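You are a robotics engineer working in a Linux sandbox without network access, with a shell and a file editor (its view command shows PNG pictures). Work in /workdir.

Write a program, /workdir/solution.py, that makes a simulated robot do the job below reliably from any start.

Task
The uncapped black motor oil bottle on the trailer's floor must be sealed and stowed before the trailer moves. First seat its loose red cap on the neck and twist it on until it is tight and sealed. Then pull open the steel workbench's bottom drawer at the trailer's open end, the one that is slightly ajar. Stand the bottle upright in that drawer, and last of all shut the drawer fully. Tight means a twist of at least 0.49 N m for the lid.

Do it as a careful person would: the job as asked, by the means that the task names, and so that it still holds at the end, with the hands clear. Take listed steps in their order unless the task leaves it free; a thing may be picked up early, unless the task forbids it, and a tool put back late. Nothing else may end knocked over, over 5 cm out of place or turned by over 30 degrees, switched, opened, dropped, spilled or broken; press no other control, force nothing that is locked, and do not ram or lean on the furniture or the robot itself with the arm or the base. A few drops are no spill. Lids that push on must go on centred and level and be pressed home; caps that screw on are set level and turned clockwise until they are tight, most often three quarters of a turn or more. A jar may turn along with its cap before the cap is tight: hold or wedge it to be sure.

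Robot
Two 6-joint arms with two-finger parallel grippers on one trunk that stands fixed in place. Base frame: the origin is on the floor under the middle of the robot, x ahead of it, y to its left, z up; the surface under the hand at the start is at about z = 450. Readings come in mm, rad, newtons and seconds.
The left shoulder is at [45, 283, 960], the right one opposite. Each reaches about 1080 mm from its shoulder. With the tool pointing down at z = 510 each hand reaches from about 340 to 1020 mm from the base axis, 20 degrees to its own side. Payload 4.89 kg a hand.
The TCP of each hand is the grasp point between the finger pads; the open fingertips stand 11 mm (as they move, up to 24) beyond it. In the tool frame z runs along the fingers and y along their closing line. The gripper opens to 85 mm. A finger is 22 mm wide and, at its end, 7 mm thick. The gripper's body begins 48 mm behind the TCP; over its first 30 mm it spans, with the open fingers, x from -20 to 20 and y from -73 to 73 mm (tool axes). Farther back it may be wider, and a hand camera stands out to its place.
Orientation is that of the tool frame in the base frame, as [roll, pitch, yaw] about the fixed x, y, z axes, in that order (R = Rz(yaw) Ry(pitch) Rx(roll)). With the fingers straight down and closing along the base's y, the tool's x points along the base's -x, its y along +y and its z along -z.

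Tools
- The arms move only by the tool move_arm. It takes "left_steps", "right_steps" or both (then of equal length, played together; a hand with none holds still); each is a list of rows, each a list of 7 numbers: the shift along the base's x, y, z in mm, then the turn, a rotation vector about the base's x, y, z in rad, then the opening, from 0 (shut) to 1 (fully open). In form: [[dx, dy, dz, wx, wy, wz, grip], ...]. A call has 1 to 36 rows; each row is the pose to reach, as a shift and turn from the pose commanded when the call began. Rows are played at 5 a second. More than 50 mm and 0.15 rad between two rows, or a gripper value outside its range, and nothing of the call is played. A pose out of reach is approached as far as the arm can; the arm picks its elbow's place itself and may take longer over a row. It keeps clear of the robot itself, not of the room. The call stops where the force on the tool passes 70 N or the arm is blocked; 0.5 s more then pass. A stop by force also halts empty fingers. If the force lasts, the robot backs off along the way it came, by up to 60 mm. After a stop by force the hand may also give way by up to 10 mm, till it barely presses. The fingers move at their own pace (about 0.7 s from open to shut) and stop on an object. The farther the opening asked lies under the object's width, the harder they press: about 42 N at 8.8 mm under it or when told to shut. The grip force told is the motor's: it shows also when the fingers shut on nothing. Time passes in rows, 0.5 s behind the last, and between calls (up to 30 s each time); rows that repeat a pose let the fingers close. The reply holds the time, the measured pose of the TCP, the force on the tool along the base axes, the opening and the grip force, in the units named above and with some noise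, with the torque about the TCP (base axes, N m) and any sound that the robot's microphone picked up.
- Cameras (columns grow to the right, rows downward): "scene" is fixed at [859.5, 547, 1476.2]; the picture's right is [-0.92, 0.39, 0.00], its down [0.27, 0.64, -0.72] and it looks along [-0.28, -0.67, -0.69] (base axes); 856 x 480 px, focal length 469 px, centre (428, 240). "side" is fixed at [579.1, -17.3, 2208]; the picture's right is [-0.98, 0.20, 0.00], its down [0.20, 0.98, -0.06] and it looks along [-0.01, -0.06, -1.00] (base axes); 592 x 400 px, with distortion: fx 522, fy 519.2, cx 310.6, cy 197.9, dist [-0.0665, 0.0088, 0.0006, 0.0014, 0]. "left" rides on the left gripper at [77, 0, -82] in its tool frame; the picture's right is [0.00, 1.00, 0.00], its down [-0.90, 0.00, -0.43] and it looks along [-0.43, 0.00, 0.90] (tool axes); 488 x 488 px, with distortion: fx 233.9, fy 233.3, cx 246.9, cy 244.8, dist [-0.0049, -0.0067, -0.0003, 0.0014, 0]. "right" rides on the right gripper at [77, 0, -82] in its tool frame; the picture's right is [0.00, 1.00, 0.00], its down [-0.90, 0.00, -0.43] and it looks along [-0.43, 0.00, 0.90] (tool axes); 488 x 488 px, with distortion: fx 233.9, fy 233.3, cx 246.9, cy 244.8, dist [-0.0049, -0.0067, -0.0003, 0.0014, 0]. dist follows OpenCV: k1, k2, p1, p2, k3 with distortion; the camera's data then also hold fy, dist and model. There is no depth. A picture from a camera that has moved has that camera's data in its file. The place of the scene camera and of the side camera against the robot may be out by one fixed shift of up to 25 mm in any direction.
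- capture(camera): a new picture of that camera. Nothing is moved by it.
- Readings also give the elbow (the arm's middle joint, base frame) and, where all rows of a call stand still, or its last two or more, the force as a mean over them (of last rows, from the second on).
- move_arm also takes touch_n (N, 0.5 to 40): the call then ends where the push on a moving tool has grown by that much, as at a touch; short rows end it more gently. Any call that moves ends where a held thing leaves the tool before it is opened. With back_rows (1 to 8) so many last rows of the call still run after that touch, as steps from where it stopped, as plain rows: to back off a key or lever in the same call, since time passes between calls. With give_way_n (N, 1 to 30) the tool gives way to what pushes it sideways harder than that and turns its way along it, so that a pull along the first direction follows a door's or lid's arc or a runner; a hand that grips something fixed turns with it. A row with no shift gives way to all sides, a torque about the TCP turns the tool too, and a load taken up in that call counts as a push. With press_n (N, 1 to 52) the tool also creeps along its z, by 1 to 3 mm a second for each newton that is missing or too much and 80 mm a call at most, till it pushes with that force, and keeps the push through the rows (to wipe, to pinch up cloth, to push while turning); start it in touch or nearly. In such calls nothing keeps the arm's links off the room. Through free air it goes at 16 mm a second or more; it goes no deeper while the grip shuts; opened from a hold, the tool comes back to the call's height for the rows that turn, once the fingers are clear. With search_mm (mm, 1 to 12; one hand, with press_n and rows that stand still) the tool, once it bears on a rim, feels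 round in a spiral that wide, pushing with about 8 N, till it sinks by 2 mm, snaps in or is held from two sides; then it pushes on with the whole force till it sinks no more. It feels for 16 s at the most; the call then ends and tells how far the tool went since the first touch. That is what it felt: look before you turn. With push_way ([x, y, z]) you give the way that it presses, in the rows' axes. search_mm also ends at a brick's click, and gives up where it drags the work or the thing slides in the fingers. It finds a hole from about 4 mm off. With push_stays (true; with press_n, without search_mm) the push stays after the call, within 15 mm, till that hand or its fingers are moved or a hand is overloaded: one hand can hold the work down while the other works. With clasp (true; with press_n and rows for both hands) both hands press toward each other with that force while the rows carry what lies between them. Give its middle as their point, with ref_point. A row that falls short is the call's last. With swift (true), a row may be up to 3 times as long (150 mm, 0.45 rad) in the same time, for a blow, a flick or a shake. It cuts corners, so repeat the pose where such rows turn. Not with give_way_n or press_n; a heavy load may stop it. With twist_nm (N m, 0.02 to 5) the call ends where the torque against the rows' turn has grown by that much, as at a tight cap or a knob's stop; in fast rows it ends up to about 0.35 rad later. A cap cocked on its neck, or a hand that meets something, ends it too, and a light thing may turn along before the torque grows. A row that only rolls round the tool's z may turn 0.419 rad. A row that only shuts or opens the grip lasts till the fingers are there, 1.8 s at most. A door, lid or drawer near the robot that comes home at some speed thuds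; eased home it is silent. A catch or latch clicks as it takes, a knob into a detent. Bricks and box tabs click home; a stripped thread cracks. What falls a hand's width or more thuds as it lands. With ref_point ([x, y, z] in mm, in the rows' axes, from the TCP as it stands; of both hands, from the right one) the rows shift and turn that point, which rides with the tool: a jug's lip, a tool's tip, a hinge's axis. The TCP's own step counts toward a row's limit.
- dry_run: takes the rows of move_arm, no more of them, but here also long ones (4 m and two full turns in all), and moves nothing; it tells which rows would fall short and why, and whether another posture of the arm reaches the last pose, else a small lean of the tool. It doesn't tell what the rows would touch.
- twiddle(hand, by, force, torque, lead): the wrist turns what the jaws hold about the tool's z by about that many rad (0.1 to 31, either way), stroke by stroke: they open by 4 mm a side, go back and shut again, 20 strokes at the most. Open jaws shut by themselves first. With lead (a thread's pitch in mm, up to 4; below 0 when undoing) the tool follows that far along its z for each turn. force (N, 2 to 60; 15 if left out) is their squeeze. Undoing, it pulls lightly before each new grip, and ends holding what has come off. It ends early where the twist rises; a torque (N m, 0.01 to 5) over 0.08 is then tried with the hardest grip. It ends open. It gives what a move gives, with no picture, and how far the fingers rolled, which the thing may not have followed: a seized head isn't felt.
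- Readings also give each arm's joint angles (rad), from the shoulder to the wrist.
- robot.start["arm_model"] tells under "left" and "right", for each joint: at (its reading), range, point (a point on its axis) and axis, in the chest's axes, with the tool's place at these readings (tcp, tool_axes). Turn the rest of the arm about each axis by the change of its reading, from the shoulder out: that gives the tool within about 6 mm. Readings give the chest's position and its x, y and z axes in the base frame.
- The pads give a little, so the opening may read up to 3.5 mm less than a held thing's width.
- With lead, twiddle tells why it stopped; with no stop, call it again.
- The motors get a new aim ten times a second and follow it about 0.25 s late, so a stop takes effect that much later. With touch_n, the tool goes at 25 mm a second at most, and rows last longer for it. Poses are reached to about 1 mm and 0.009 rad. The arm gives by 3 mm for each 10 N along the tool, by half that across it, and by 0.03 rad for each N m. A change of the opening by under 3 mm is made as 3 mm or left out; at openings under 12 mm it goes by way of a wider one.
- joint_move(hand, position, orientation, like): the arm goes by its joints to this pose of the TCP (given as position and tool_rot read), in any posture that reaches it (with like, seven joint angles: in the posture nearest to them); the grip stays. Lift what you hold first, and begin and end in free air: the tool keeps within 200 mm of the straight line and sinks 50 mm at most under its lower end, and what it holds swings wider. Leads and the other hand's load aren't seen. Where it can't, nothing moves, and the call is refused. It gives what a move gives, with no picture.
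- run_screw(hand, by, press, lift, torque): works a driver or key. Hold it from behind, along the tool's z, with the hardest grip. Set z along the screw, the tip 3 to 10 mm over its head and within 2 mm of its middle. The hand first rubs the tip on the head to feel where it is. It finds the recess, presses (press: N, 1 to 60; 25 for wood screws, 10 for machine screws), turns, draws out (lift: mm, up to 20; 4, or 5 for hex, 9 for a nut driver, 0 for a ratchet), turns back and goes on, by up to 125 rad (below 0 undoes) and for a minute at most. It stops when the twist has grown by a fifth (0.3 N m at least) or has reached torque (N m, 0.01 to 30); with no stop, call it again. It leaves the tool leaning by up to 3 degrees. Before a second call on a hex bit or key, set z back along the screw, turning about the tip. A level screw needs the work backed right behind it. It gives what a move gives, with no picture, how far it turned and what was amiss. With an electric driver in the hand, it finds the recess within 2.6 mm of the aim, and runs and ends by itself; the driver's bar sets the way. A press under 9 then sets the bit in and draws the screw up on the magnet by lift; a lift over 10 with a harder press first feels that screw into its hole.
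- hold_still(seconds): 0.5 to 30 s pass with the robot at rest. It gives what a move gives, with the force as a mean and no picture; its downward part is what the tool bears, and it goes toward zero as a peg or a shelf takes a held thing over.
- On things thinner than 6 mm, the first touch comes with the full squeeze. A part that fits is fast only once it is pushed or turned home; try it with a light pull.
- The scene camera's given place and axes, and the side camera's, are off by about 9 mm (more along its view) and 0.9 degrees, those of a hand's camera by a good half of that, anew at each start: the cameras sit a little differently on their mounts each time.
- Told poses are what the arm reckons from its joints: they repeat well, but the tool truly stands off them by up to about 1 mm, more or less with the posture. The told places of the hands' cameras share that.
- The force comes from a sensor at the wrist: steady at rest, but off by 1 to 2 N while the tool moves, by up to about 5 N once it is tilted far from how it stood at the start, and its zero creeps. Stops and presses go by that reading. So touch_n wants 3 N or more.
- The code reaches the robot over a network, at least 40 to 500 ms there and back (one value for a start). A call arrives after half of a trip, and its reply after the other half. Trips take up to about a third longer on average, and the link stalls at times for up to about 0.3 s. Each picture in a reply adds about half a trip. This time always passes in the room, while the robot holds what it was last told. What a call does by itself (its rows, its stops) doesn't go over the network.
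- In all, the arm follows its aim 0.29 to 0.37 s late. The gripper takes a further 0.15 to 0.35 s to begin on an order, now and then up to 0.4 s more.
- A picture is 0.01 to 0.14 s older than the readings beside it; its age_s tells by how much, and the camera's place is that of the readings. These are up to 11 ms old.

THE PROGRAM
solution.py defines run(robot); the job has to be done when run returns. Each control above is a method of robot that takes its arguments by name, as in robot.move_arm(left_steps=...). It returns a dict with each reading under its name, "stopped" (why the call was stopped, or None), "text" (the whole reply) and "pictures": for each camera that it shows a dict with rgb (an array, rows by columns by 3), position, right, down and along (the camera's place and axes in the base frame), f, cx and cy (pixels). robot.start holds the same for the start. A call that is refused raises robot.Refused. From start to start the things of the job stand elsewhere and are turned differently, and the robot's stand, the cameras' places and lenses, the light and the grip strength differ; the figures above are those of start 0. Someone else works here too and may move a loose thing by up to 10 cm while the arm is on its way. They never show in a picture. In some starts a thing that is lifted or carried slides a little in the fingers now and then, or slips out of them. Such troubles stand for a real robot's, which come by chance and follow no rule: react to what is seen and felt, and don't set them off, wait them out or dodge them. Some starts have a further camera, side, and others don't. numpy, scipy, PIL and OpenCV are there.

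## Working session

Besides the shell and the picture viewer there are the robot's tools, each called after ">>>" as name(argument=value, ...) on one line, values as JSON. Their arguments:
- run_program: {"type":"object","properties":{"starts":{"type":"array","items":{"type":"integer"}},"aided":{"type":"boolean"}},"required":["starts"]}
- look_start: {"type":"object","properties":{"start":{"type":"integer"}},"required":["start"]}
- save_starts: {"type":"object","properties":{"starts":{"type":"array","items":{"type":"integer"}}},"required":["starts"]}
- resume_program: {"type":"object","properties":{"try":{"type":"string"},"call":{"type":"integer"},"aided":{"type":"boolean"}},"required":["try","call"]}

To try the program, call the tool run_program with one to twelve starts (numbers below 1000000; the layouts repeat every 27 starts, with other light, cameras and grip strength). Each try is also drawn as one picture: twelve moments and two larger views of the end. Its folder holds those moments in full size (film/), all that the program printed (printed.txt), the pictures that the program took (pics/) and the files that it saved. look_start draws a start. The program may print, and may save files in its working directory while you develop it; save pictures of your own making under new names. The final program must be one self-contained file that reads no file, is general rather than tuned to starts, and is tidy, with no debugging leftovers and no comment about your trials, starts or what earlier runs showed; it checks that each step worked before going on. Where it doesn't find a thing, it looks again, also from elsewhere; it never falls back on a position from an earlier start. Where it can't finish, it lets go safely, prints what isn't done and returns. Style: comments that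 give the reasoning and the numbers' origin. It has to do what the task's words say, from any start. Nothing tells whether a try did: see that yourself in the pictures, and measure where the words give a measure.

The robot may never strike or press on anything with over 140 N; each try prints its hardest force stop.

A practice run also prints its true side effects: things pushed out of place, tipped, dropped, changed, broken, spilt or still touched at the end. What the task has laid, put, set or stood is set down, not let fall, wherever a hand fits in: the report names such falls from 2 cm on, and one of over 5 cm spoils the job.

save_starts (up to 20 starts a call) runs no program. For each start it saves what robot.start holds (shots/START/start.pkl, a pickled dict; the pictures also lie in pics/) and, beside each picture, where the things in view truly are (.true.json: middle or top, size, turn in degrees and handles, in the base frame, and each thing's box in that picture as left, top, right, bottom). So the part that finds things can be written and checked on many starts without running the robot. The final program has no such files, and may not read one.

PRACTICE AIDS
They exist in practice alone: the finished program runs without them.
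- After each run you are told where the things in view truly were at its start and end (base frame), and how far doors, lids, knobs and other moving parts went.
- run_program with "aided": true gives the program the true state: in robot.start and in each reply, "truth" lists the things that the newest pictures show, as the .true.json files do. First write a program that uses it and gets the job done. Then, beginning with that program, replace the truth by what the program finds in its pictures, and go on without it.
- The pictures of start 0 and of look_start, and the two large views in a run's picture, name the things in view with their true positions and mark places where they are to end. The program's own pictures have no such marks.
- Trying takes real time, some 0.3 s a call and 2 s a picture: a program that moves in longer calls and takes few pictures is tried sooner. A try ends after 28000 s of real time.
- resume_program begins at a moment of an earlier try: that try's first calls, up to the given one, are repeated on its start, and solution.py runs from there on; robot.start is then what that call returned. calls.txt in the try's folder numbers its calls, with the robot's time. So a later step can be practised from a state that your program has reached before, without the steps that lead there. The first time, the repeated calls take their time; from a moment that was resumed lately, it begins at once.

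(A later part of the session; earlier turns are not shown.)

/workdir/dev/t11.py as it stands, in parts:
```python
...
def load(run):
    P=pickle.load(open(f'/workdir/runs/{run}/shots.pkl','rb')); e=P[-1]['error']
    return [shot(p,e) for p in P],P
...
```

```bash
cd /workdir && sed -n 420,760p solution.py
```

```text
def spot_bottle(shots):
    """The pose of the bottle that stands on the floor, or None.

    A black column on the wood gives its place roughly; shadows and the oil in its neck throw
    that off by up to 5 cm, so its outline is then tried all around there, at every turn.
    """
    plan = Plan(shots, "black", (5, 50, 100, 146), 5)
    column = plan.mean(between(0, 35))
    contrast = column - 0.5 * Plan(shots, "black", [0], 5).mean(between(80, 130))
    shifts = grid((-80, 81), (-80, 81), 0, 5).reshape(-1, 1, 3)
    slopes = [np.gradient(cv2.GaussianBlur(np.clip(shot.black, -0.5, 1), (0, 0), 2)) for shot in shots]

    def best_shift(pose):
        votes = [np.zeros((len(shifts), 1))]
        for shot, (down, right) in zip(shots, slopes):
            points, normals = (a[::4] for a in outline(shot, BOTTLE, pose))
            u, v = np.clip(shot.project(posed(points, pose) + shifts), 0, shot.size - 1).round().astype(int).T
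            votes.append(np.clip(-(right[v, u].T * normals[:, 0] + down[v, u].T * normals[:, 1]), -0.04, 0.04))
        score = np.hstack(votes).mean(1)
        return score.max(), pose + [*shifts[score.argmax(), 0], 0]

    best = None, 0.4
    for place, cell in plan.peaks(contrast, 3):
        if column[cell] > 0.65:
            # Twice, because the outline changes with the place.
            tried = [best_shift(best_shift(np.array([*place, turn]))[1]) for turn in np.radians(np.arange(0, 180, 15))]
            for _, rough in sorted(tried, key=lambda trial: -trial[0])[:3]:
                found = fit(shots, BOTTLE, rough, "black", (0, 1, 3))
                if found[1] > best[1] and on_open_floor(found[0]):
                    best = found
    return best[0]


def band_contrast(shot, points):
    """How sharply a handle through each of these points would stand out, at its weaker edge."""
    rays = (points - shot.place) * [0, 1, 1]
    across = np.cross(rays / np.linalg.norm(rays, axis=-1, keepdims=True), [1, 0, 0])
    half = (abs(across[..., 1:2]) * BAR_DEPTH + abs(across[..., 2:]) * BAR_HEIGHT) / 2
    (a, b, c, d), seen = zip(*(shot.sample(shot.bright, points + side * (half + more) * across)
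                               for side in (1, -1) for more in (-3, 3)))
    return np.minimum(a - b, c - d), np.all(seen, 0)


def spot_handles(shots, depth):
    """The poses of the near ends of the handles up to depth ahead of the hand, the lowest first.

    They run along the trailer, so each is one point in a cross-section: one where all the
    shots, taken from different heights, show a bright band of the right thickness.
    """
    x, y, z = max((shot.tcp for shot in shots), key=lambda tcp: tcp[2])
    section = np.stack(np.meshgrid(np.linspace(x - 40, x + 60, 5), np.arange(y - depth, y - 30, 2.0),
                                   np.arange(FLOOR + 100, z + 100, 1.0), indexing="ij"), -1)
    bands, seen = zip(*(band_contrast(shot, section) for shot in shots))
    counts = np.sum(seen, 1)
    means = np.where(counts > 0, (np.array(bands) * seen).sum(1) / np.maximum(counts, 1), np.inf)
    score = np.where((counts > 0).sum(0) >= 3, means.min(0), 0)     # any two bands cross somewhere
    handles = []
    for cell in np.argwhere((score == maximum_filter(score, (20, 40))) & (score > 0.2)):
        line = section[0, cell[0], cell[1]] - np.arange(0, 400, 2.0)[:, None] * [1, 0, 0]
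        bands, seen = zip(*(band_contrast(shot, line) for shot in shots))
        band = gaussian_filter1d((np.array(bands) * seen).sum(0) / np.maximum(np.sum(seen, 0), 1), 2)
        end = line[np.argmin(band > 0.4 * band[0])]
        pose, support = fit(shots, [BAR], [*end, 0], "bright", (0, 1, 2, 3), (3, 2, 2), least=0.2)
        if support > 0.65:
            handles.append(pose)
    return sorted(handles, key=lambda pose: pose[2])


def clutter(shots, xs, ys, floor):
    """The places in an open drawer over which something stands.

    The drawer's liner is plain, so a point in space belongs to a thing if every shot shows
    an edge near it. The planes lie 20 mm apart, up to the drawer's rim.
    """
    edges = []
    for shot in shots:
        tones = cv2.GaussianBlur(np.sqrt(shot.rgb), (0, 0), 1.5)
        slope = np.hypot(*np.gradient(tones, axis=(0, 1))).max(-1)
        edges.append(maximum_filter(slope, 11))
    taken = 0
    for z in np.arange(floor + 10, floor - DRAWER_FLOOR, 20):
        points = grid(xs, ys, z, 5)
        values, seen = zip(*(shot.sample(edge, points) for shot, edge in zip(shots, edges)))
        taken = np.maximum(taken, np.where(seen, values, np.inf).min(0) * (np.sum(seen, 0) >= 2).clip(1e-9))
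    return points[taken > 0.22]




# --------------------------------------------------------------------------------- the job

HOVER = FLOOR + BOTTLE_HEIGHT + 55     # the fingertips, or a cap in them, clear the bottle by 25 mm
CAP_GRIP = 29.0                        # TCP over the cap's lower rim: fingertips 5 mm off the floor
CAPPED_RIM = FLOOR + BOTTLE_HEIGHT - CAP_OVERLAP - 3     # that rim, once the cap is screwed down

# Outside the trailer: clear of the workbench, its strap, the drawer's path and the left arm.
RIGHT_PARK = np.array([290.0, -215.0, 1100.0])
RIGHT_ENTRY = np.array([400.0, -150.0, 900.0])

# Where both hands reach the bottle, the right one from its own side along HOLD_HEADING without
# its wrist meeting the workbench, and where the open drawer doesn't.
WORK_SPOTS = [np.array([x, y, FLOOR]) for x, y in ((590, 75), (740, 110), (560, 200), (700, 230))]
HOLD_HEADING = 45.0
CAP_ROOM = 170.0      # the camera swings 105 mm round the cap; the bottle takes 60 more

# Views of the floor from all sides, which the mounting error needs; and a second round.
LOOKOUTS = [[((620, 100, 950), attitude(0)), ((560, 130, 850), attitude(100, 10, 280)),
             ((480, 120, 830), attitude(0, 30, 180)), ((600, 80, 850), attitude(-100, 10, 80)),
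             ((620, 60, 860), attitude(-150, 15, 30))],
            [((750, 200, 950), attitude(0)), ((700, -50, 930), attitude(90)),
             ((480, 0, 930), attitude(0, 15, 180)), ((560, 220, 900), attitude(-90))]]

HANDLE_GRIP = attitude(0, 75, -90)     # fingers over and under the bar, the wrist a little high
CARRY = attitude(110, 25, -70)         # upright, the hand would not reach over the drawer's rim


def wrapped(degrees):
    """The same direction of a line, between -90 and 90 degrees."""
    return (degrees + 90) % 180 - 90


def wall_lean(place):
    """Degrees by which the left hand points toward the plywood there, to keep its wrist off it.

    The wrist, 240 mm over the TCP, sticks out 190 mm to the left; the line keeps it 30 mm clear.
    """
    return float(np.degrees(np.arcsin(np.clip((place[1] - 285 - 0.15 * (place[0] - 500)) / 240, 0, 0.6))))


def pads_on(point, att):
    """The TCP's place that puts a point 10 mm from the fingertips; higher if their corners dip."""
    fingers = rotation(att).as_matrix()[:, 2]
    return point - (TIP - 10) * fingers + [0, 0, 11 * np.hypot(*fingers[:2])]


def cap_is_clear(cap, bottle, margin=0.0):
    """Whether the upright left hand can turn over the cap while the right one holds the bottle."""
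    right_arm = bottle[:3] - 450 * heading(HOLD_HEADING)
    return apart_from_line(cap, bottle, right_arm) > CAP_ROOM + margin and not wall_lean(cap[:2] + [0, margin])


class Job:
    def __init__(self, robot):
        self.robot = robot
        self.left, self.right = Hand(robot, "left"), Hand(robot, "right")
        self.error = None             # the left camera's mounting error
        self.bottle = None            # poses, as last seen or left
        self.cap = None
        self.handle = None            # that of the handle's near end
        self.shut_y = None            # where a shut drawer has its handle
        self.stood = None             # where in the drawer the bottle was set down
        self.held = None              # the width of the loose thing in the left hand
        self.trail = []               # the poses through which it was carried
        self.turned = None            # rad that the cap has turned on the neck; None while it is off

    # ---- looking and getting about

    def shot(self):
        picture = self.robot.capture(camera="left")["pictures"]["left"]
        return Shot(picture, self.left, np.zeros(6) if self.error is None else self.error)

    def shot_from(self, place, att):
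        """Take the left hand to a pose, passing over the bottle's height, and look."""
        left = self.left
        if left.place[2] < HOVER - 3:
            left.move(at_height(left.place, HOVER))
        left.move(at_height(place, max(place[2], HOVER)), att)
        if place[2] < HOVER:
            left.move(np.array(place, float))
        return self.shot()

    def survey(self, **spotters):
        """The poses of the things named, each found on the floor by its spotter."""
        self.left.set_opening(FULL_OPENING)
        poses = {}
        for lookouts in LOOKOUTS:
            shots = [self.shot_from(*lookout) for lookout in lookouts]
            if self.error is None:
                self.error = mounting_error(shots)
            for name, spot in spotters.items():
                # All shots together; or singly, the newest first, if the thing was moved meanwhile.
                for some in [shots] + [[shot] for shot in shots[::-1]]:
                    if poses.get(name) is None:
                        poses[name] = spot(some)
            missing = [name for name, pose in poses.items() if pose is None]
            if not missing:
                return list(poses.values())
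        raise Trouble(f"the {missing[0]} is nowhere to be seen")

    def hover(self, pose, spot, height, att):
        """Go over a thing and look, until it is where the hand is: it may be moved meanwhile."""
        for _ in range(4):
            shot = self.shot_from(at_height(pose, height), att(pose))
            seen = spot([shot])
            if seen is None:
                break
            if apart(seen, pose) < 5:
                return seen, shot
            pose = seen
        raise Trouble("a thing is no longer where it was seen")

    def grasp(self, place, width):
        """Lower the open left hand round a thing and take it."""
        left = self.left
        if left.feel(place, 5):
            raise Trouble("the fingers met something on their way down")
        left.set_opening(0)
        if not left.holds(width):
            raise Trouble(f"the fingers shut to {left.opening} mm, not on {width}")
        self.held, self.trail = width, []

    def carry(self, place, att=None, **pace):
        """Move the held thing, and note the way back."""
        self.trail.append((self.left.place, self.left.att))
        self.left.move(place, att, **pace)
        if not self.left.holds(self.held):
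            raise Trouble("a thing slipped out of the fingers")

    def set_down(self):
        """Lower the held thing, from a little over its place, till it bears there, and let go."""
        if not self.left.feel(self.left.place - [0, 0, 45], 5, step=1.5):
            raise Trouble("the held thing met nothing to stand on")
        self.release()

    def release(self):
        """Open the left hand just clear of a thing, so that nothing next to it is touched, and rise."""
        left = self.left
        left.set_opening(self.held + 22)
        self.held, self.trail = None, []
        left.move(left.place + [0, 0, 60], step=15)
        left.set_opening(FULL_OPENING)

    # ---- capping

    def work_spot(self):
        """The first work spot that leaves room round the cap, and a free way there for the bottle."""
        def slack(spot):
            passing = min(BOTTLE_RADIUS + CAP_RADIUS + 15, apart(self.cap, self.bottle))
            return min(apart(self.cap, spot) - CAP_ROOM - 10, apart_from_line(self.cap, self.bottle, spot) - passing, 0)
        return max(WORK_SPOTS, key=slack)

    def place_bottle(self):
        """Bring the bottle to a work spot, turned for the right hand; it is full, so low and slow."""
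        left, spot = self.left, None

        def across(bottle):
            lean = wall_lean(bottle)
            return attitude(-90, lean, 90) if lean else attitude(wrapped(np.degrees(bottle[3])))

        for _ in range(5):
            self.bottle, shot = self.hover(self.bottle, spot_bottle, HOVER, across)
            cap = spot_cap([shot])
            if cap is not None and apart(cap, self.cap) > 15:
                self.cap, spot = cap, None
            spot = self.work_spot() if spot is None else spot
            if apart(self.bottle, spot) < 15 and abs(wrapped(np.degrees(self.bottle[3]) - HOLD_HEADING)) < 5:
                return
            att = across(self.bottle)
            grip = pads_on(self.bottle[:3] + [0, 0, BOTTLE_HEIGHT - 15], att)     # 9 mm over the shoulder
            left.move(at_height(grip, HOVER), att)
            self.grasp(grip, NECK_WIDTH)
            self.carry(grip + [0, 0, 9], step=2)             # 3 mm of that are the arm's sag
            # A leaning hand only draws the bottle in; the next round turns it.
            self.carry(grip + [0, 0, 9] + spot - self.bottle[:3],
                       att if wall_lean(self.bottle) else attitude(HOLD_HEADING), step=8, turn=0.06)
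            self.set_down()
            self.bottle = np.array([*spot, np.radians(HOLD_HEADING)])
        raise Trouble("the bottle does not come to stand at the work spot")

    def place_cap(self):
        """Lay the cap at the nearest clear place, if it lies by the plywood or in the right arm's way."""
        if cap_is_clear(self.cap, self.bottle, 3):
            return
        places = [p for p in grid((430, 800), (100, 320), FLOOR, 10).reshape(-1, 3) if cap_is_clear(p, self.bottle, 15)]
        place = min(places, key=lambda p: apart(p, self.cap))
        self.take_cap(lambda cap: apart(cap, self.bottle) > CAP_ROOM - 5)
        grip = self.left.place + place - self.cap[:3]
        self.carry(at_height(self.left.place, HOVER))
        self.carry(at_height(grip, HOVER))
        self.carry(grip + [0, 0, 20])
        self.set_down()
        self.cap = np.array([*place, 0])

    def behind_right_hand(self, shot, points):
        """Which points have the right gripper, as black as the bottle, before or behind them."""
        rays = shot.place + np.linspace(0.1, 2.5, 120)[:, None, None] * (points - shot.place)
        x, y, z = np.moveaxis((rays - self.right.place) @ self.right.axes, -1, 0)
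        fingers = (abs(x) < 14) & (abs(y) < self.right.opening / 2 + 18) & (z > -50) & (z < TIP + 4)
        return (fingers | (abs(x) < 40) & (abs(y) < 78) & (z > -200) & (z < -30)).any(0)

    def sight_bottle(self, *yaws):
        """Make sure, from above and at these turns of the hand, that the bottle still stands there."""
        shots = [self.shot_from(at_height(self.bottle, HOVER), attitude(yaw)) for yaw in yaws]
        pose, support = fit(shots, BOTTLE, self.bottle, "black", (0, 1, 3), least=0.3, hidden=self.behind_right_hand)
        if support < 0.35 or apart(pose, self.bottle) > 6:
            raise Trouble("the bottle is no longer where it was seen")
        self.bottle = pose

    def hold_bottle(self):
        """Clamp the bottle's flat sides with the right hand, low down and from its narrow end."""
        right = self.right
        self.sight_bottle(HOLD_HEADING)
        way = HOLD_HEADING + wrapped(np.degrees(self.bottle[3]) - HOLD_HEADING)
        grip = at_height(self.bottle, FLOOR + 95) - 30 * heading(way)     # the palm stays 15 mm off
        right.move(RIGHT_ENTRY, attitude(0))
        right.move(grip - 100 * heading(way) + [0, 0, 200], attitude(way, 30, way))
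        self.sight_bottle(HOLD_HEADING)
        right.move(grip - 80 * heading(way), attitude(way, 62, way))
        self.sight_bottle(HOLD_HEADING)
        if right.feel(grip, 5):
            raise Trouble("the right hand met something beside the bottle")
        right.set_opening(0)
        if not right.holds(BOTTLE_THICKNESS):
            raise Trouble("the right hand did not get hold of the bottle")
        self.sight_bottle(120, -60)     # from opposite sides, what is left of the camera's error cancels

    def park_right(self):
        right = self.right
        if right.place[2] < HOVER:
            right.set_opening(FULL_OPENING)
            way = np.degrees(np.arctan2(right.axes[1, 2], right.axes[0, 2]))
            back = np.clip(110 - apart(right.place, self.bottle), 1, 80)     # the fingertips leave the bottle
            right.move(right.place - back * heading(way), step=15)
            right.move(right.place - 20 * heading(way) + [0, 0, 200], attitude(way, 30, way))
            right.move(RIGHT_ENTRY, attitude(0))
        if np.linalg.norm(right.place - RIGHT_PARK) > 10:
            right.move(RIGHT_PARK, attitude(0))

    def take_cap(self, roomy):
        """Pick the cap up, dead centre, after a look from two opposite sides."""
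        left, height = self.left, FLOOR + 70

        def over(cap, yaw=-90):
            if not roomy(cap):
                raise Trouble("the hand has no room round the cap")
            return attitude(yaw, wall_lean(cap), 90)

        self.cap, _ = self.hover(self.cap, spot_cap, HOVER, over)
        self.cap, first = self.hover(self.cap, spot_cap, height, over)
```

```bash
cd /workdir && sed -n 760,1080p solution.py
```

```text
        self.cap, first = self.hover(self.cap, spot_cap, height, over)
        att = over(self.cap, 90)
        left.move(att=att)
        second = self.shot()
        other = spot_cap([second])
        if other is None or apart(other, self.cap) > 5:
            raise Trouble("the cap is no longer where it was seen")
        self.cap, _ = fit([first, second], [CAP], other, "red", (0, 1))
        grip = pads_on(self.cap[:3] + [0, 0, CAP_GRIP - TIP + 10], att)
        left.set_opening(CAP_WIDTH + 22)
        left.settle(at_height(grip, height - 10), att)
        self.grasp(grip, CAP_WIDTH)

    def cap_in_hand(self):
        """Where the middle of the held cap's lower rim lies, in the tool's axes."""
        left = self.left
        pose, support = fit([self.shot()], [CAP], [*(left.place - [0, 0, CAP_GRIP]), 0], "red", (0, 1, 2),
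                            (14, 10, 5, 3, 2), least=0.3)
        if support < 0.3:
            raise Trouble("the cap does not lie properly in the fingers")
        return (pose[:3] - left.place) @ left.axes

    def seat_cap(self):
        """Carry the cap over the neck and lower it on, level and centred."""
        left = self.left
        taken, top = self.cap_in_hand(), FLOOR + BOTTLE_HEIGHT

        def rim():
            """From the TCP to the middle of the cap's rim: it may have slid along the pads."""
            x, _, z = self.cap_in_hand() - taken
            # Sideways, one view is good to about 2 mm; the search below makes up for 4.
            return left.axes @ [x if abs(x) > 3.5 else 0, 0, CAP_GRIP + z]

        self.carry(at_height(left.place, HOVER))
        self.carry(at_height(self.bottle, HOVER), attitude(120))
        over = at_height(self.bottle, top + 8) - rim()
        self.carry(over)
        left.settle(over, attitude(120))
        self.trail.append((over, left.att))
        touched = left.feel(over - [0, 0, CAP_OVERLAP + 20], 5, step=1.5)
        overlap = top - (left.place + rim())[2]
        if touched and overlap < CAP_OVERLAP - 5:
            left.play([np.zeros(6)] * 4, press_n=10, search_mm=5)
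            overlap = top - (left.place + rim())[2]
        if not (touched and left.holds(CAP_WIDTH)) or abs(overlap - CAP_OVERLAP) > 5:
            raise Trouble("the cap did not go over the neck")
        self.trail, self.turned = [], 0.0

    def regrip_cap(self):
        """Grip the seated cap anew, on the neck's axis and with the wrist wound back."""
        left = self.left
        left.set_opening(CAP_WIDTH + 14)
        self.held = None
        left.settle(at_height(self.bottle, left.place[2]), attitude(120))
        try:
            self.grasp(at_height(self.bottle, CAPPED_RIM + CAP_GRIP), CAP_WIDTH)
        finally:
            if left.opening < CAP_WIDTH - 4:     # the fingers found no cap on the neck
                self.turned = None

    def tighten_cap(self):
        """Run the cap down its thread, clockwise, and pull it tight while reading the twist."""
        left = self.left
        self.regrip_cap()
        left.rest()
        zero, running = left.torque[2], True
        left.play([np.zeros(6)] * 4, press_n=8)
        while running:
            # The wrist ends at -2.95 rad; 0.7 of that is kept for tightening.
            room, before = left.joints[-1] + 2.25, left.att[2]
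            if self.turned > 6 * np.pi:
                raise Trouble("the cap turns without coming tight")
            if room < 0.3:
                self.regrip_cap()
                continue
            rows = [[0, 0, 0, 0, 0, -angle] for angle in np.arange(0.14, min(room, 2.85), 0.14)]
            running = left.play(rows, press_n=8, twist_nm=0.15)     # a free cap takes under 0.05 N m
            self.turned += before - left.att[2]
        if self.turned < np.pi:     # a cap that binds within half a turn is cocked: never force it
            left.move(att=left.att + [0, 0, self.turned])
            self.turned = 0.0
            raise Trouble("the cap bound early on its thread")

        # Aim 0.2 N m over what is asked, against the sensor's noise (0.03) and creep.
        twists = [0.0]
        while twists[-1] < TIGHT + 0.2 and len(twists) < 14:
            left.play([[0, 0, 0, 0, 0, -0.05]] * 2)
            twists.append(left.torque[2] - zero)
        if max(twists) < TIGHT + 0.07:
            raise Trouble(f"the cap took only {max(twists):.2f} N m")
        print(f"The cap is tight: {max(twists):.2f} N m.")
        self.release()

    def cap_bottle(self):
        if self.turned is None:
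            self.park_right()
            self.bottle, self.cap = self.survey(bottle=spot_bottle, cap=spot_cap)
            self.place_bottle()
            self.place_cap()
            self.hold_bottle()
            self.take_cap(lambda cap: cap_is_clear(cap, self.bottle))
            self.seat_cap()
        self.tighten_cap()
        self.park_right()

    # ---- the drawer

    @staticmethod
    def on_handle(handle):
        """The place to grip: 170 mm along the bar keeps the camera beside the hand off the strap."""
        return posed(np.array([170.0, 0, 0]), handle)

    def drawer_out(self):
        return self.on_handle(self.handle)[1] - self.shut_y

    def find_handle(self):
        """Look where the bottom drawer's handle is; returns how far the drawer stands out.

        The first time, the handle above it tells where a shut drawer has it. Later the hand
        stands back as far as the drawer may be out, or as the plywood behind its wrist allows.
        """
        self.left.set_opening(FULL_OPENING)
        back = 0 if self.handle is None else np.clip(self.drawer_out() - 40, 0, 160)
        for x, y in ((600, -170 + back), (660, -140 + back)):
            shots = [self.shot_from((x, y, z), attitude(90, 72, -90)) for z in (1130, 1050, 970, 890, 810)]
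            handles = spot_handles(shots, 340 + back)
            if self.handle is None and len(handles) >= 2:
                shut_y = self.on_handle(handles[1])[1]
                if self.on_handle(handles[0])[1] > shut_y + 10:     # it has to be the one that is ajar
                    self.handle, self.shut_y = handles[0], shut_y
            for handle in handles:
                if self.handle is not None and np.abs(handle - self.handle)[[0, 2]].max() < 15:
                    self.handle = handle
                    return self.drawer_out()
        raise Trouble("the handle of the bottom drawer is nowhere to be seen")

    def grip_handle(self):
        left = self.left
        fingers = rotation(HANDLE_GRIP).as_matrix()[:, 2]
        # The bar lies 10 mm beyond the TCP: on the pads, with the tips 8 mm short of the drawer.
        grip = self.on_handle(self.handle) - 10 * fingers
        left.move(grip - 70 * fingers + [0, 0, 30], HANDLE_GRIP)
        left.set_opening(40)
        left.move(grip - 50 * fingers)
        if left.feel(grip, 6):
            raise Trouble("the fingers met something short of the handle")
        left.set_opening(0)
        if not 8 < left.opening < 22:
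            raise Trouble("the fingers did not shut on the handle")

    def slide_drawer(self, out, force, step):
        """Move the gripped drawer along its runners, till it is so far out or takes that force."""
        left = self.left
        start = left.place
        try:
            left.feel(start + (out - self.drawer_out()) * heading(90 + np.degrees(self.handle[3])), force, step)
        finally:
            self.handle[:2] += (left.place - start)[:2]
        if not 8 < left.opening < 22:
            raise Trouble("the handle slipped out of the fingers")

    def leave_handle(self):
        left = self.left
        left.set_opening(40)
        left.move(left.place - 60 * left.axes[:, 2], step=15)

    def open_drawer(self):
        self.find_handle()
        self.grip_handle()
        for force in (20, 40):        # a drawer may need up to 40 N
            if self.drawer_out() < 250:
                self.slide_drawer(DRAWER_TRAVEL - 20, force, step=5)
        if self.drawer_out() < 250:
            raise Trouble(f"the drawer came out only {self.drawer_out():.0f} mm")
        self.slide_drawer(DRAWER_TRAVEL + 20, 12, step=2)     # slowly, to meet its stop softly
        self.leave_handle()
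        print(f"The drawer is open: {self.drawer_out():.0f} mm.")

    def drawer_corner(self):
        """The front corner of the drawer's floor, on the robot's side."""
        return self.handle[:3] + [DRAWER_SIDE, DRAWER_FRONT, DRAWER_FLOOR]

    def look_into_drawer(self):
        left, above = self.left, self.drawer_corner() + [0, 0, 360]     # 100 mm over the rim
        left.move(at_height(left.place, max(left.place[2], above[2])))
        left.set_opening(FULL_OPENING)
        return [self.shot_from(above + [dx, dy, 0], attitude(90, 25, -90)) for dx, dy in ((150, 10), (230, -80), (80, -80))]

    def stands_in_drawer(self, shots):
        """Whether the cap shows at a standing bottle's height, over where the bottle was set down."""
        cap = None if self.stood is None else spot_cap(shots, self.stood[2] + CAPPED_RIM - FLOOR)
        return cap is not None and apart(cap, self.stood) < 30     # leaning on a wall, it is 60 off

    def free_place(self, shots):
        """The place in the open drawer that has the most room for the bottle."""
        x, y, z = self.drawer_corner()
        # The walls, and the handles that overhang the drawer's back, bound the choice; 220 mm
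        # from the near side is as far as the hand reaches over the rim.
        back, wall = self.shut_y + BAR_DEPTH / 2, BOTTLE_RADIUS + 25
        things = clutter(shots, (x + 25, x + 350), (back, y - 20), z)
        places = grid((x + wall, x + 220), (back + wall, y - wall), z, 10).reshape(-1, 3)
        room = np.array([np.hypot(*(things - place)[:, :2].T).min(initial=400) for place in places])
        if room.max(initial=0) < BOTTLE_RADIUS + 5:
            raise Trouble("the drawer has no room for the bottle")
        from_walls = np.minimum.reduce([places[:, 0] - x, places[:, 1] - back, y - places[:, 1]])
        best = np.argmax(np.minimum(room, from_walls + 10) - 0.05 * places[:, 0])     # the nearer of equals
        return places[best]

    def take_bottle(self):
        """Take the sealed bottle by its cap and lift it a little; returns the TCP's offset from its foot."""
        left = self.left

        def spot(shots):
            return spot_cap(shots, CAPPED_RIM)

        def look(pose):
            left.move(at_height(pose, left.place[2]))     # level first: the open drawer is in the way
            return self.hover(pose, spot, HOVER + 20, lambda cap: CARRY)[0]

        try:
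            cap = look(self.bottle)
        except Trouble:
            cap = look(*self.survey(bottle=spot))
        self.bottle[:2] = cap[:2]
        hang = pads_on([0, 0, CAPPED_RIM - FLOOR + 3], CARRY)     # the fingertips end 6 mm over the shoulder
        left.move(self.bottle[:3] + hang + [0, 0, 50], CARRY)
        left.set_opening(CAP_WIDTH + 22)
        left.rest()
        empty = left.force[2]
        self.grasp(self.bottle[:3] + hang, CAP_WIDTH)
        self.carry(left.place + [0, 0, 15], step=3)
        left.rest()
        if empty - left.force[2] < BOTTLE_WEIGHT / 2:
            raise Trouble("the bottle did not come up with its cap")
        return hang

    def stow_bottle(self):
        shots = self.look_into_drawer()
        if not self.stands_in_drawer(shots):
            place = self.free_place(shots)
            hang = self.take_bottle()
            over = self.handle[2] + DRAWER_RIM + 30 + hang[2]     # the foot clears the rim by 30 mm
            self.carry(at_height(self.left.place, over), step=20)
            self.carry(at_height(place + hang, over), step=15)
            self.carry(place + hang + [0, 0, 25], step=15)
            self.stood = place
            self.set_down()
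            if not self.stands_in_drawer(self.look_into_drawer()):
                raise Trouble("the bottle does not stand where it was set down")
        print("The bottle stands in the drawer.")

    def shut_drawer(self):
        left = self.left
        self.find_handle()
        self.grip_handle()
        for force in (20, 40):
            if self.drawer_out() > 30:
                self.slide_drawer(15, force, step=5)
        if self.drawer_out() > 30:
            raise Trouble("something keeps the drawer from shutting")
        for force in (20, 40):        # press it home slowly; its catch clicks as it takes
            self.slide_drawer(-20, force, step=1)
            if left.clicked:
                break
        self.leave_handle()
        left.move(left.place + [0, 150, 60])
        out = self.find_handle()
        if out > 3:                   # the camera is good to about 2 mm here
            raise Trouble(f"the drawer still stands out by {out:.0f} mm")
        print(f"The drawer is shut: flush within {abs(out):.1f} mm.")

    # ---- ending

    def let_go(self):
        """Put a held thing back where it was taken, or leave the handle, and raise the left hand."""
        left = self.left
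        if self.held and left.holds(self.held):
            while len(self.trail) > 1:
                left.move(*self.trail.pop(), step=10, turn=0.07)
            if self.trail:
                left.move(self.trail[0][0] + [0, 0, 9], self.trail[0][1], step=10, turn=0.07)
                self.set_down()
            else:
                self.release()
        elif left.axes[1, 2] < -0.9 and left.grip < 0.5:     # nearly level and nearly shut: at the handle
            self.leave_handle()
        self.held, self.trail = None, []
        left.set_opening(max(left.opening, CAP_WIDTH) + 22)
        left.move(at_height(left.place, max(left.place[2], 950)))

    def stand_clear(self):
        self.let_go()
        self.park_right()
        self.left.move(np.array([600.0, 50.0, 950.0]), attitude(0))


def attempt(robot, action):
    """Whether an action went through; if not, say what went wrong."""
    try:
        action()
    except (Trouble, robot.Refused) as trouble:
        print(f"Trouble: {trouble}.")
        return False
    return True


def run(robot):
    job = Job(robot)
    steps = [(job.cap_bottle, "cap the bottle"), (job.open_drawer, "open the drawer"),
             (job.stow_bottle, "stand the bottle in the drawer"), (job.shut_drawer, "shut the drawer")]
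    failures = 0
    while steps and failures < 5:
        if attempt(robot, steps[0][0]):
            steps, failures = steps[1:], 0
        else:
            failures += 1
            attempt(robot, job.let_go)
    attempt(robot, job.stand_clear)
    print("Not done: " + ", ".join(name for _, name in steps) + "." if steps else "The job is done.")
```

View /workdir/runs/019_start105/film.png

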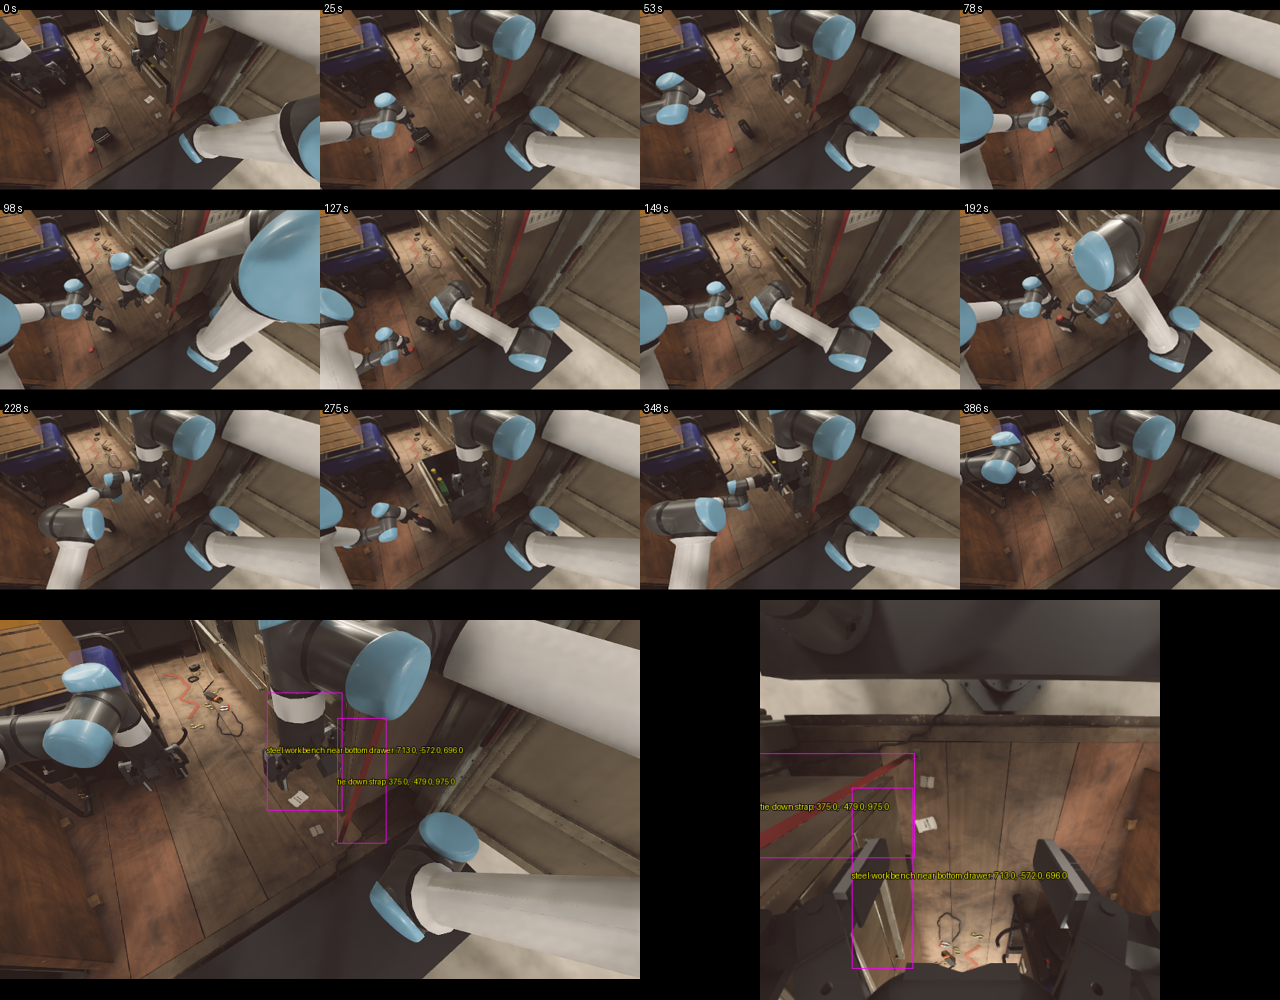

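```bash
cd /workdir && head -c 3500 runs/019_start105/calls.txt; echo ------; head -c 3500 runs/019_start106/calls.txt; ls runs/019_start105/pics | head -50
```

```text
1 1.4 s move_arm
2 2.8 s move_arm
3 4.5 s move_arm
4 4.6 s capture
5 8.4 s move_arm
6 8.5 s capture
7 12.8 s move_arm
8 13.0 s capture
9 17.3 s move_arm
10 17.5 s capture
11 20.0 s move_arm
12 20.1 s capture
13 25.3 s move_arm
14 25.5 s capture
15 26.9 s move_arm
16 30.2 s move_arm
17 32.4 s move_arm
18 34.2 s move_arm
19 41.6 s move_arm
20 43.8 s move_arm
21 46.0 s move_arm
22 47.9 s move_arm
23 49.5 s move_arm
24 49.6 s capture
25 53.4 s move_arm
26 53.5 s capture
27 57.8 s move_arm
28 58.0 s capture
29 62.4 s move_arm
30 62.6 s capture
31 65.1 s move_arm
32 65.3 s capture
33 71.0 s move_arm
34 72.8 s move_arm
35 73.0 s capture
36 74.6 s move_arm
37 77.8 s move_arm
38 79.9 s move_arm
39 81.7 s move_arm
40 84.9 s move_arm
41 87.5 s move_arm
42 89.3 s move_arm
43 90.9 s move_arm
44 92.8 s move_arm
45 93.8 s move_arm
46 94.0 s capture
47 95.7 s move_arm
48 95.8 s capture
49 98.0 s move_arm
50 100.8 s move_arm
51 101.8 s move_arm
52 102.0 s capture
53 104.1 s move_arm
54 105.2 s move_arm
55 105.3 s capture
56 109.4 s move_arm
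57 111.5 s move_arm
58 114.3 s move_arm
59 114.5 s capture
60 118.8 s move_arm
61 120.8 s move_arm
62 121.0 s capture
63 123.1 s move_arm
64 123.5 s capture
65 124.7 s move_arm
66 126.7 s move_arm
67 126.9 s capture
68 131.2 s move_arm
69 133.2 s move_arm
70 133.4 s capture
71 135.4 s move_arm
72 136.4 s move_arm
73 137.5 s move_arm
74 138.5 s move_arm
75 139.5 s move_arm
76 141.7 s move_arm
77 143.8 s move_arm
78 143.9 s capture
79 146.2 s move_arm
80 148.1 s move_arm
81 148.2 s capture
82 149.4 s move_arm
83 150.4 s move_arm
84 154.6 s move_arm
85 154.8 s capture
86 156.7 s move_arm
87 157.8 s move_arm
88 158.8 s move_arm
89 159.8 s move_arm
90 160.9 s move_arm
91 163.1 s move_arm
92 164.3 s hold_still
93 165.9 s move_arm
94 171.1 s move_arm
95 174.4 s move_arm
96 175.6 s move_arm
97 176.8 s move_arm
98 178.1 s move_arm
99 179.3 s move_arm
100 180.5 s move_arm
101 182.4 s move_arm
102 184.0 s move_arm
103 185.8 s move_arm
104 187.9 s move_arm
105 189.9 s move_arm
106 191.9 s move_arm
107 194.8 s move_arm
108 196.8 s move_arm
109 198.2 s move_arm
110 202.5 s move_arm
111 206.7 s move_arm
112 208.5 s move_arm
113 208.7 s capture
114 210.2 s move_arm
115 210.4 s capture
116 211.9 s move_arm
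117 212.1 s capture
118 213.6 s move_arm
119 213.8 s capture
120 215.4 s move_arm
121 215.5 s capture
122 221.2 s move_arm
123 223.3 s move_arm
124 224.5 s move_arm
125 227.5 s move_arm
126 230.5 s move_arm
127 238.6 s move_arm
128 243.0 s move_arm
129 246.3 s move_arm
130 249.3 s move_arm
131 251.0 s move_arm
132 252.4 s move_arm
133 254.5 s move_arm
134 259.1 s move_arm
135 259.2 s capture
136 261.0 s move_arm
137 261.1 s capture
138 262.8 s move_arm
139 263.0 s capture
140 265.6 s move_arm
141 267.6 s move_arm
142 267.9 s capture
143 269.0 s move_arm
144 271.1 s move_arm
145 272.2 s hold_still
146 275.2 s move_arm
147 277.3 s move_arm
148 279.1 s move_arm
149 280.2 s hold_still
150 285.5 s move_arm
151 291.6 s move_arm
152 295.9 s move_arm
153 300.7 s move_arm
154 302.5 s move_arm
155 304.1 s move_arm
156 306.3 s move_arm
157 307.5 s move_arm
158 308.9 s move_arm
159 310.9 s move_arm
160 311.0 s capture
161 312.9 s move_arm
162 313.0 s capture
163 314.7 s move_arm
164 314.9 s capture
165 316.4 s move_arm
166 318.7 s move_arm
167 318.9 s capture
168 320.4 s move_arm
169 320.5 s capture
170 321.9 s move_arm
171 322.0 s capture
172 323.5 s move_arm
173 323.7 s capture
174 325.0 s move_arm
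175 325.2 s capture
176 331.3 s move_arm
17------
1 1.8 s move_arm
2 3.3 s move_arm
3 4.9 s move_arm
4 5.2 s capture
5 9.0 s move_arm
6 9.3 s capture
7 13.7 s move_arm
8 13.9 s capture
9 18.3 s move_arm
10 18.6 s capture
11 21.2 s move_arm
12 21.5 s capture
13 28.5 s move_arm
14 31.6 s move_arm
15 31.8 s capture
16 33.2 s move_arm
17 36.5 s move_arm
18 39.0 s move_arm
19 41.0 s move_arm
20 43.3 s move_arm
21 45.5 s move_arm
22 47.8 s move_arm
23 49.7 s move_arm
24 52.0 s move_arm
25 52.2 s capture
26 56.0 s move_arm
27 56.3 s capture
28 60.7 s move_arm
29 60.9 s capture
30 65.3 s move_arm
31 65.6 s capture
32 68.2 s move_arm
33 68.5 s capture
34 74.8 s move_arm
35 77.8 s move_arm
36 78.1 s capture
37 79.5 s move_arm
38 82.8 s move_arm
39 85.1 s move_arm
40 87.2 s move_arm
41 91.7 s move_arm
42 94.1 s move_arm
43 96.0 s move_arm
44 97.7 s move_arm
45 99.7 s move_arm
46 100.8 s move_arm
47 101.0 s capture
48 102.7 s move_arm
49 102.9 s capture
50 105.2 s move_arm
51 108.0 s move_arm
52 109.1 s move_arm
53 109.4 s capture
54 111.6 s move_arm
55 112.7 s move_arm
56 112.9 s capture
57 117.2 s move_arm
58 119.6 s move_arm
59 122.5 s move_arm
60 122.8 s capture
61 127.2 s move_arm
62 129.2 s move_arm
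63 129.5 s capture
64 131.6 s move_arm
65 131.8 s capture
66 133.1 s move_arm
67 135.1 s move_arm
68 135.4 s capture
69 139.8 s move_arm
70 141.9 s move_arm
71 142.2 s capture
72 144.2 s move_arm
73 145.3 s move_arm
74 146.4 s move_arm
75 147.4 s move_arm
76 148.5 s move_arm
77 150.8 s move_arm
78 152.7 s move_arm
79 152.9 s capture
80 155.3 s move_arm
81 157.2 s move_arm
82 157.5 s capture
83 158.7 s move_arm
84 159.8 s move_arm
85 160.8 s move_arm
86 161.9 s move_arm
87 163.0 s move_arm
88 167.1 s move_arm
89 167.4 s capture
90 169.4 s move_arm
91 170.5 s move_arm
92 171.6 s move_arm
93 173.6 s move_arm
94 174.9 s hold_still
95 176.6 s move_arm
96 181.4 s move_arm
97 185.1 s move_arm
98 186.4 s move_arm
99 187.7 s move_arm
100 188.9 s move_arm
101 190.2 s move_arm
102 191.5 s move_arm
103 193.5 s move_arm
104 195.2 s move_arm
105 197.1 s move_arm
106 199.2 s move_arm
107 201.2 s move_arm
108 203.3 s move_arm
109 206.3 s move_arm
110 208.4 s move_arm
111 209.8 s move_arm
112 214.1 s move_arm
113 218.4 s move_arm
114 220.4 s move_arm
115 220.7 s capture
116 222.1 s move_arm
117 222.3 s capture
118 224.5 s move_arm
119 224.7 s capture
120 226.3 s move_arm
121 226.6 s capture
122 228.0 s move_arm
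123 228.3 s capture
124 233.6 s move_arm
125 235.8 s move_arm
126 237.1 s move_arm
127 240.0 s move_arm
128 242.1 s move_arm
129 250.1 s move_arm
130 254.6 s move_arm
131 258.0 s move_arm
132 260.1 s move_arm
133 261.8 s move_arm
134 263.2 s move_arm
135 265.5 s move_arm
136 270.0 s move_arm
137 270.2 s capture
138 272.1 s move_arm
139 272.3 s capture
140 274.1 s move_arm
141 274.4 s capture
142 277.1 s move_arm
143 279.1 s move_arm
144 279.4 s capture
145 280.6 s move_arm
146 282.5 s move_arm
147 283.7 s hold_still
148 286.8 s move_arm
149 288.9 s move_arm
150 290.8 s move_arm
151 292.0 s hold_still
152 297.3 s move_arm
153 303.1 s move_arm
154 307.4 s move_arm
155 312.3 s move_arm
156 314.2 s move_arm
157 315.9 s move_arm
158 317.9 s move_arm
159 319.2 s move_arm
160 320.7 s move_arm
161 322.6 s move_arm
162 322.8 s capture
163 324.6 s move_arm
164 324.9 s capture
165 326.7 s move_arm
166 326.9 s capture
167 328.6 s move_arm
168 331.0 s move_arm
169 331.3 s capture
170 332.9 s move_arm
171 333.1 s capture
172 334.6 s move_arm
173 334.8 s capture
174 336.4 s move_arm
175 336.7 s capture
176 338.3 s move_a000_left.json
000_left.png
000_right.json
000_right.png
000_scene.json
000_scene.png
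004_left.json
004_left.png
007_left.json
007_left.png
009_left.json
009_left.png
012_left.json
012_left.png
014_left.json
014_left.png
017_left.json
017_left.png
030_left.json
030_left.png
033_left.json
033_left.png
035_left.json
035_left.png
038_left.json
038_left.png
040_left.json
040_left.png
044_left.json
044_left.png
058_left.json
058_left.png
060_left.json
060_left.png
065_left.json
065_left.png
069_left.json
069_left.png
074_left.json
074_left.png
078_left.json
078_left.png
080_left.json
080_left.png
084_left.json
084_left.png
087_left.json
087_left.png
097_left.json
097_left.png
```

```bash
cd /workdir && cat > /tmp/indrawer.py <<'EOF'
import sys,glob,json,numpy as np
from PIL import Image, ImageDraw
ims=[]
for d in sorted(glob.glob(f'/workdir/runs/{sys.argv[1]}_start*')):
    js=sorted(glob.glob(d+'/pics/*_left.json'))
    # the last shot that looks down into the drawer
    pick=None
    for j in js:
        m=json.load(open(j)); 
        if m['position'][1]<0 and m['along'][2]<-0.9 and m['position'][2]>950: pick=j
    im=Image.open(pick.replace('.json','.png')).convert('RGB').resize((366,366))
    ImageDraw.Draw(im).text((5,5),d.split('/')[-1]+' '+pick[-13:-10],fill=(255,255,0))
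    ims.append(im)
W=4;H=(len(ims)+3)//4
M=Image.new('RGB',(366*W,366*H))
for i,im in enumerate(ims): M.paste(im,(366*(i%W),366*(i//W)))
M.save('/tmp/m.png')
EOF
python /tmp/indrawer.py 019; cat dev/mk.sh dev/final.sh dev/shim.py
```

```text
#!/bin/bash
cd /workdir/dev; cat p1_base.py p2_vision.py p3_drawer.py p4_job.py shim.py "$@" > ../solution.py; python3 -m py_compile ../solution.py && echo built
#!/bin/bash
cd /workdir/dev; cat p1_base.py p2_vision.py p3_drawer.py p4_job.py | grep -v "if DEBUG" > ../solution.py; python3 -m py_compile ../solution.py && echo built final; grep -c DEBUG ../solution.py; wc -l ../solution.py


# ---- development shim
import pickle
DEBUG=1
np.set_printoptions(precision=2,suppress=True,linewidth=200)
_log=open('log.txt','w'); _shots=[]; _n=[0]
def dbg(*a): print('   #',*a,file=_log,flush=True)
_init=Shot.__init__
def _si(self,picture,hand,error):
    _init(self,picture,hand,error)
    _shots.append(dict(picture,left_pose=(hand.place,hand.axes),left_opening=hand.opening,error=error,call=_n[0],truth=_truth[0]))
    _log.write(f'   shot {len(_shots)-1}\n')
Shot.__init__=_si
_truth=[None]
class _R:
    def __init__(s,r): s.r=r; s.start=r.start; s.Refused=r.Refused
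    def __getattr__(s,name):
        f=getattr(s.r,name)
        def g(**kw):
            import traceback
            out=f(**kw); _n[0]+=1
            if name=='capture':
                _truth[0]=out.get('truth'); return out
            h='right' if 'right_steps' in kw else 'left'
            who='>'.join(fr.name for fr in traceback.extract_stack()[:-1] if fr.name not in('play','_go','run','<module>') and 'solution' in fr.filename)
            rows=kw.get(h+'_steps',[])
            extra=[t for t in out['text'].split('\n') if any(w in t for w in('reach','sound','heard','thud','click'))]
            _log.write(f"{_n[0]} t={out.get('time_s')} {who} {h} n={len(rows)} { {k:v for k,v in kw.items() if 'steps' not in k} } p={out.get(h+'_position')} F={out.get(h+'_ft_force')} T={out.get(h+'_ft_torque')} o={out.get(h+'_opening')} q6={out.get(h+'_joint angles',[0])[-1]} {out['stopped'] or ''} {extra or ''}\n"); _log.flush()
            return out
        return g
_run=run
def run(robot):
    try: _run(_R(robot))
    finally: pickle.dump(_shots,open('shots.pkl','wb'))
```

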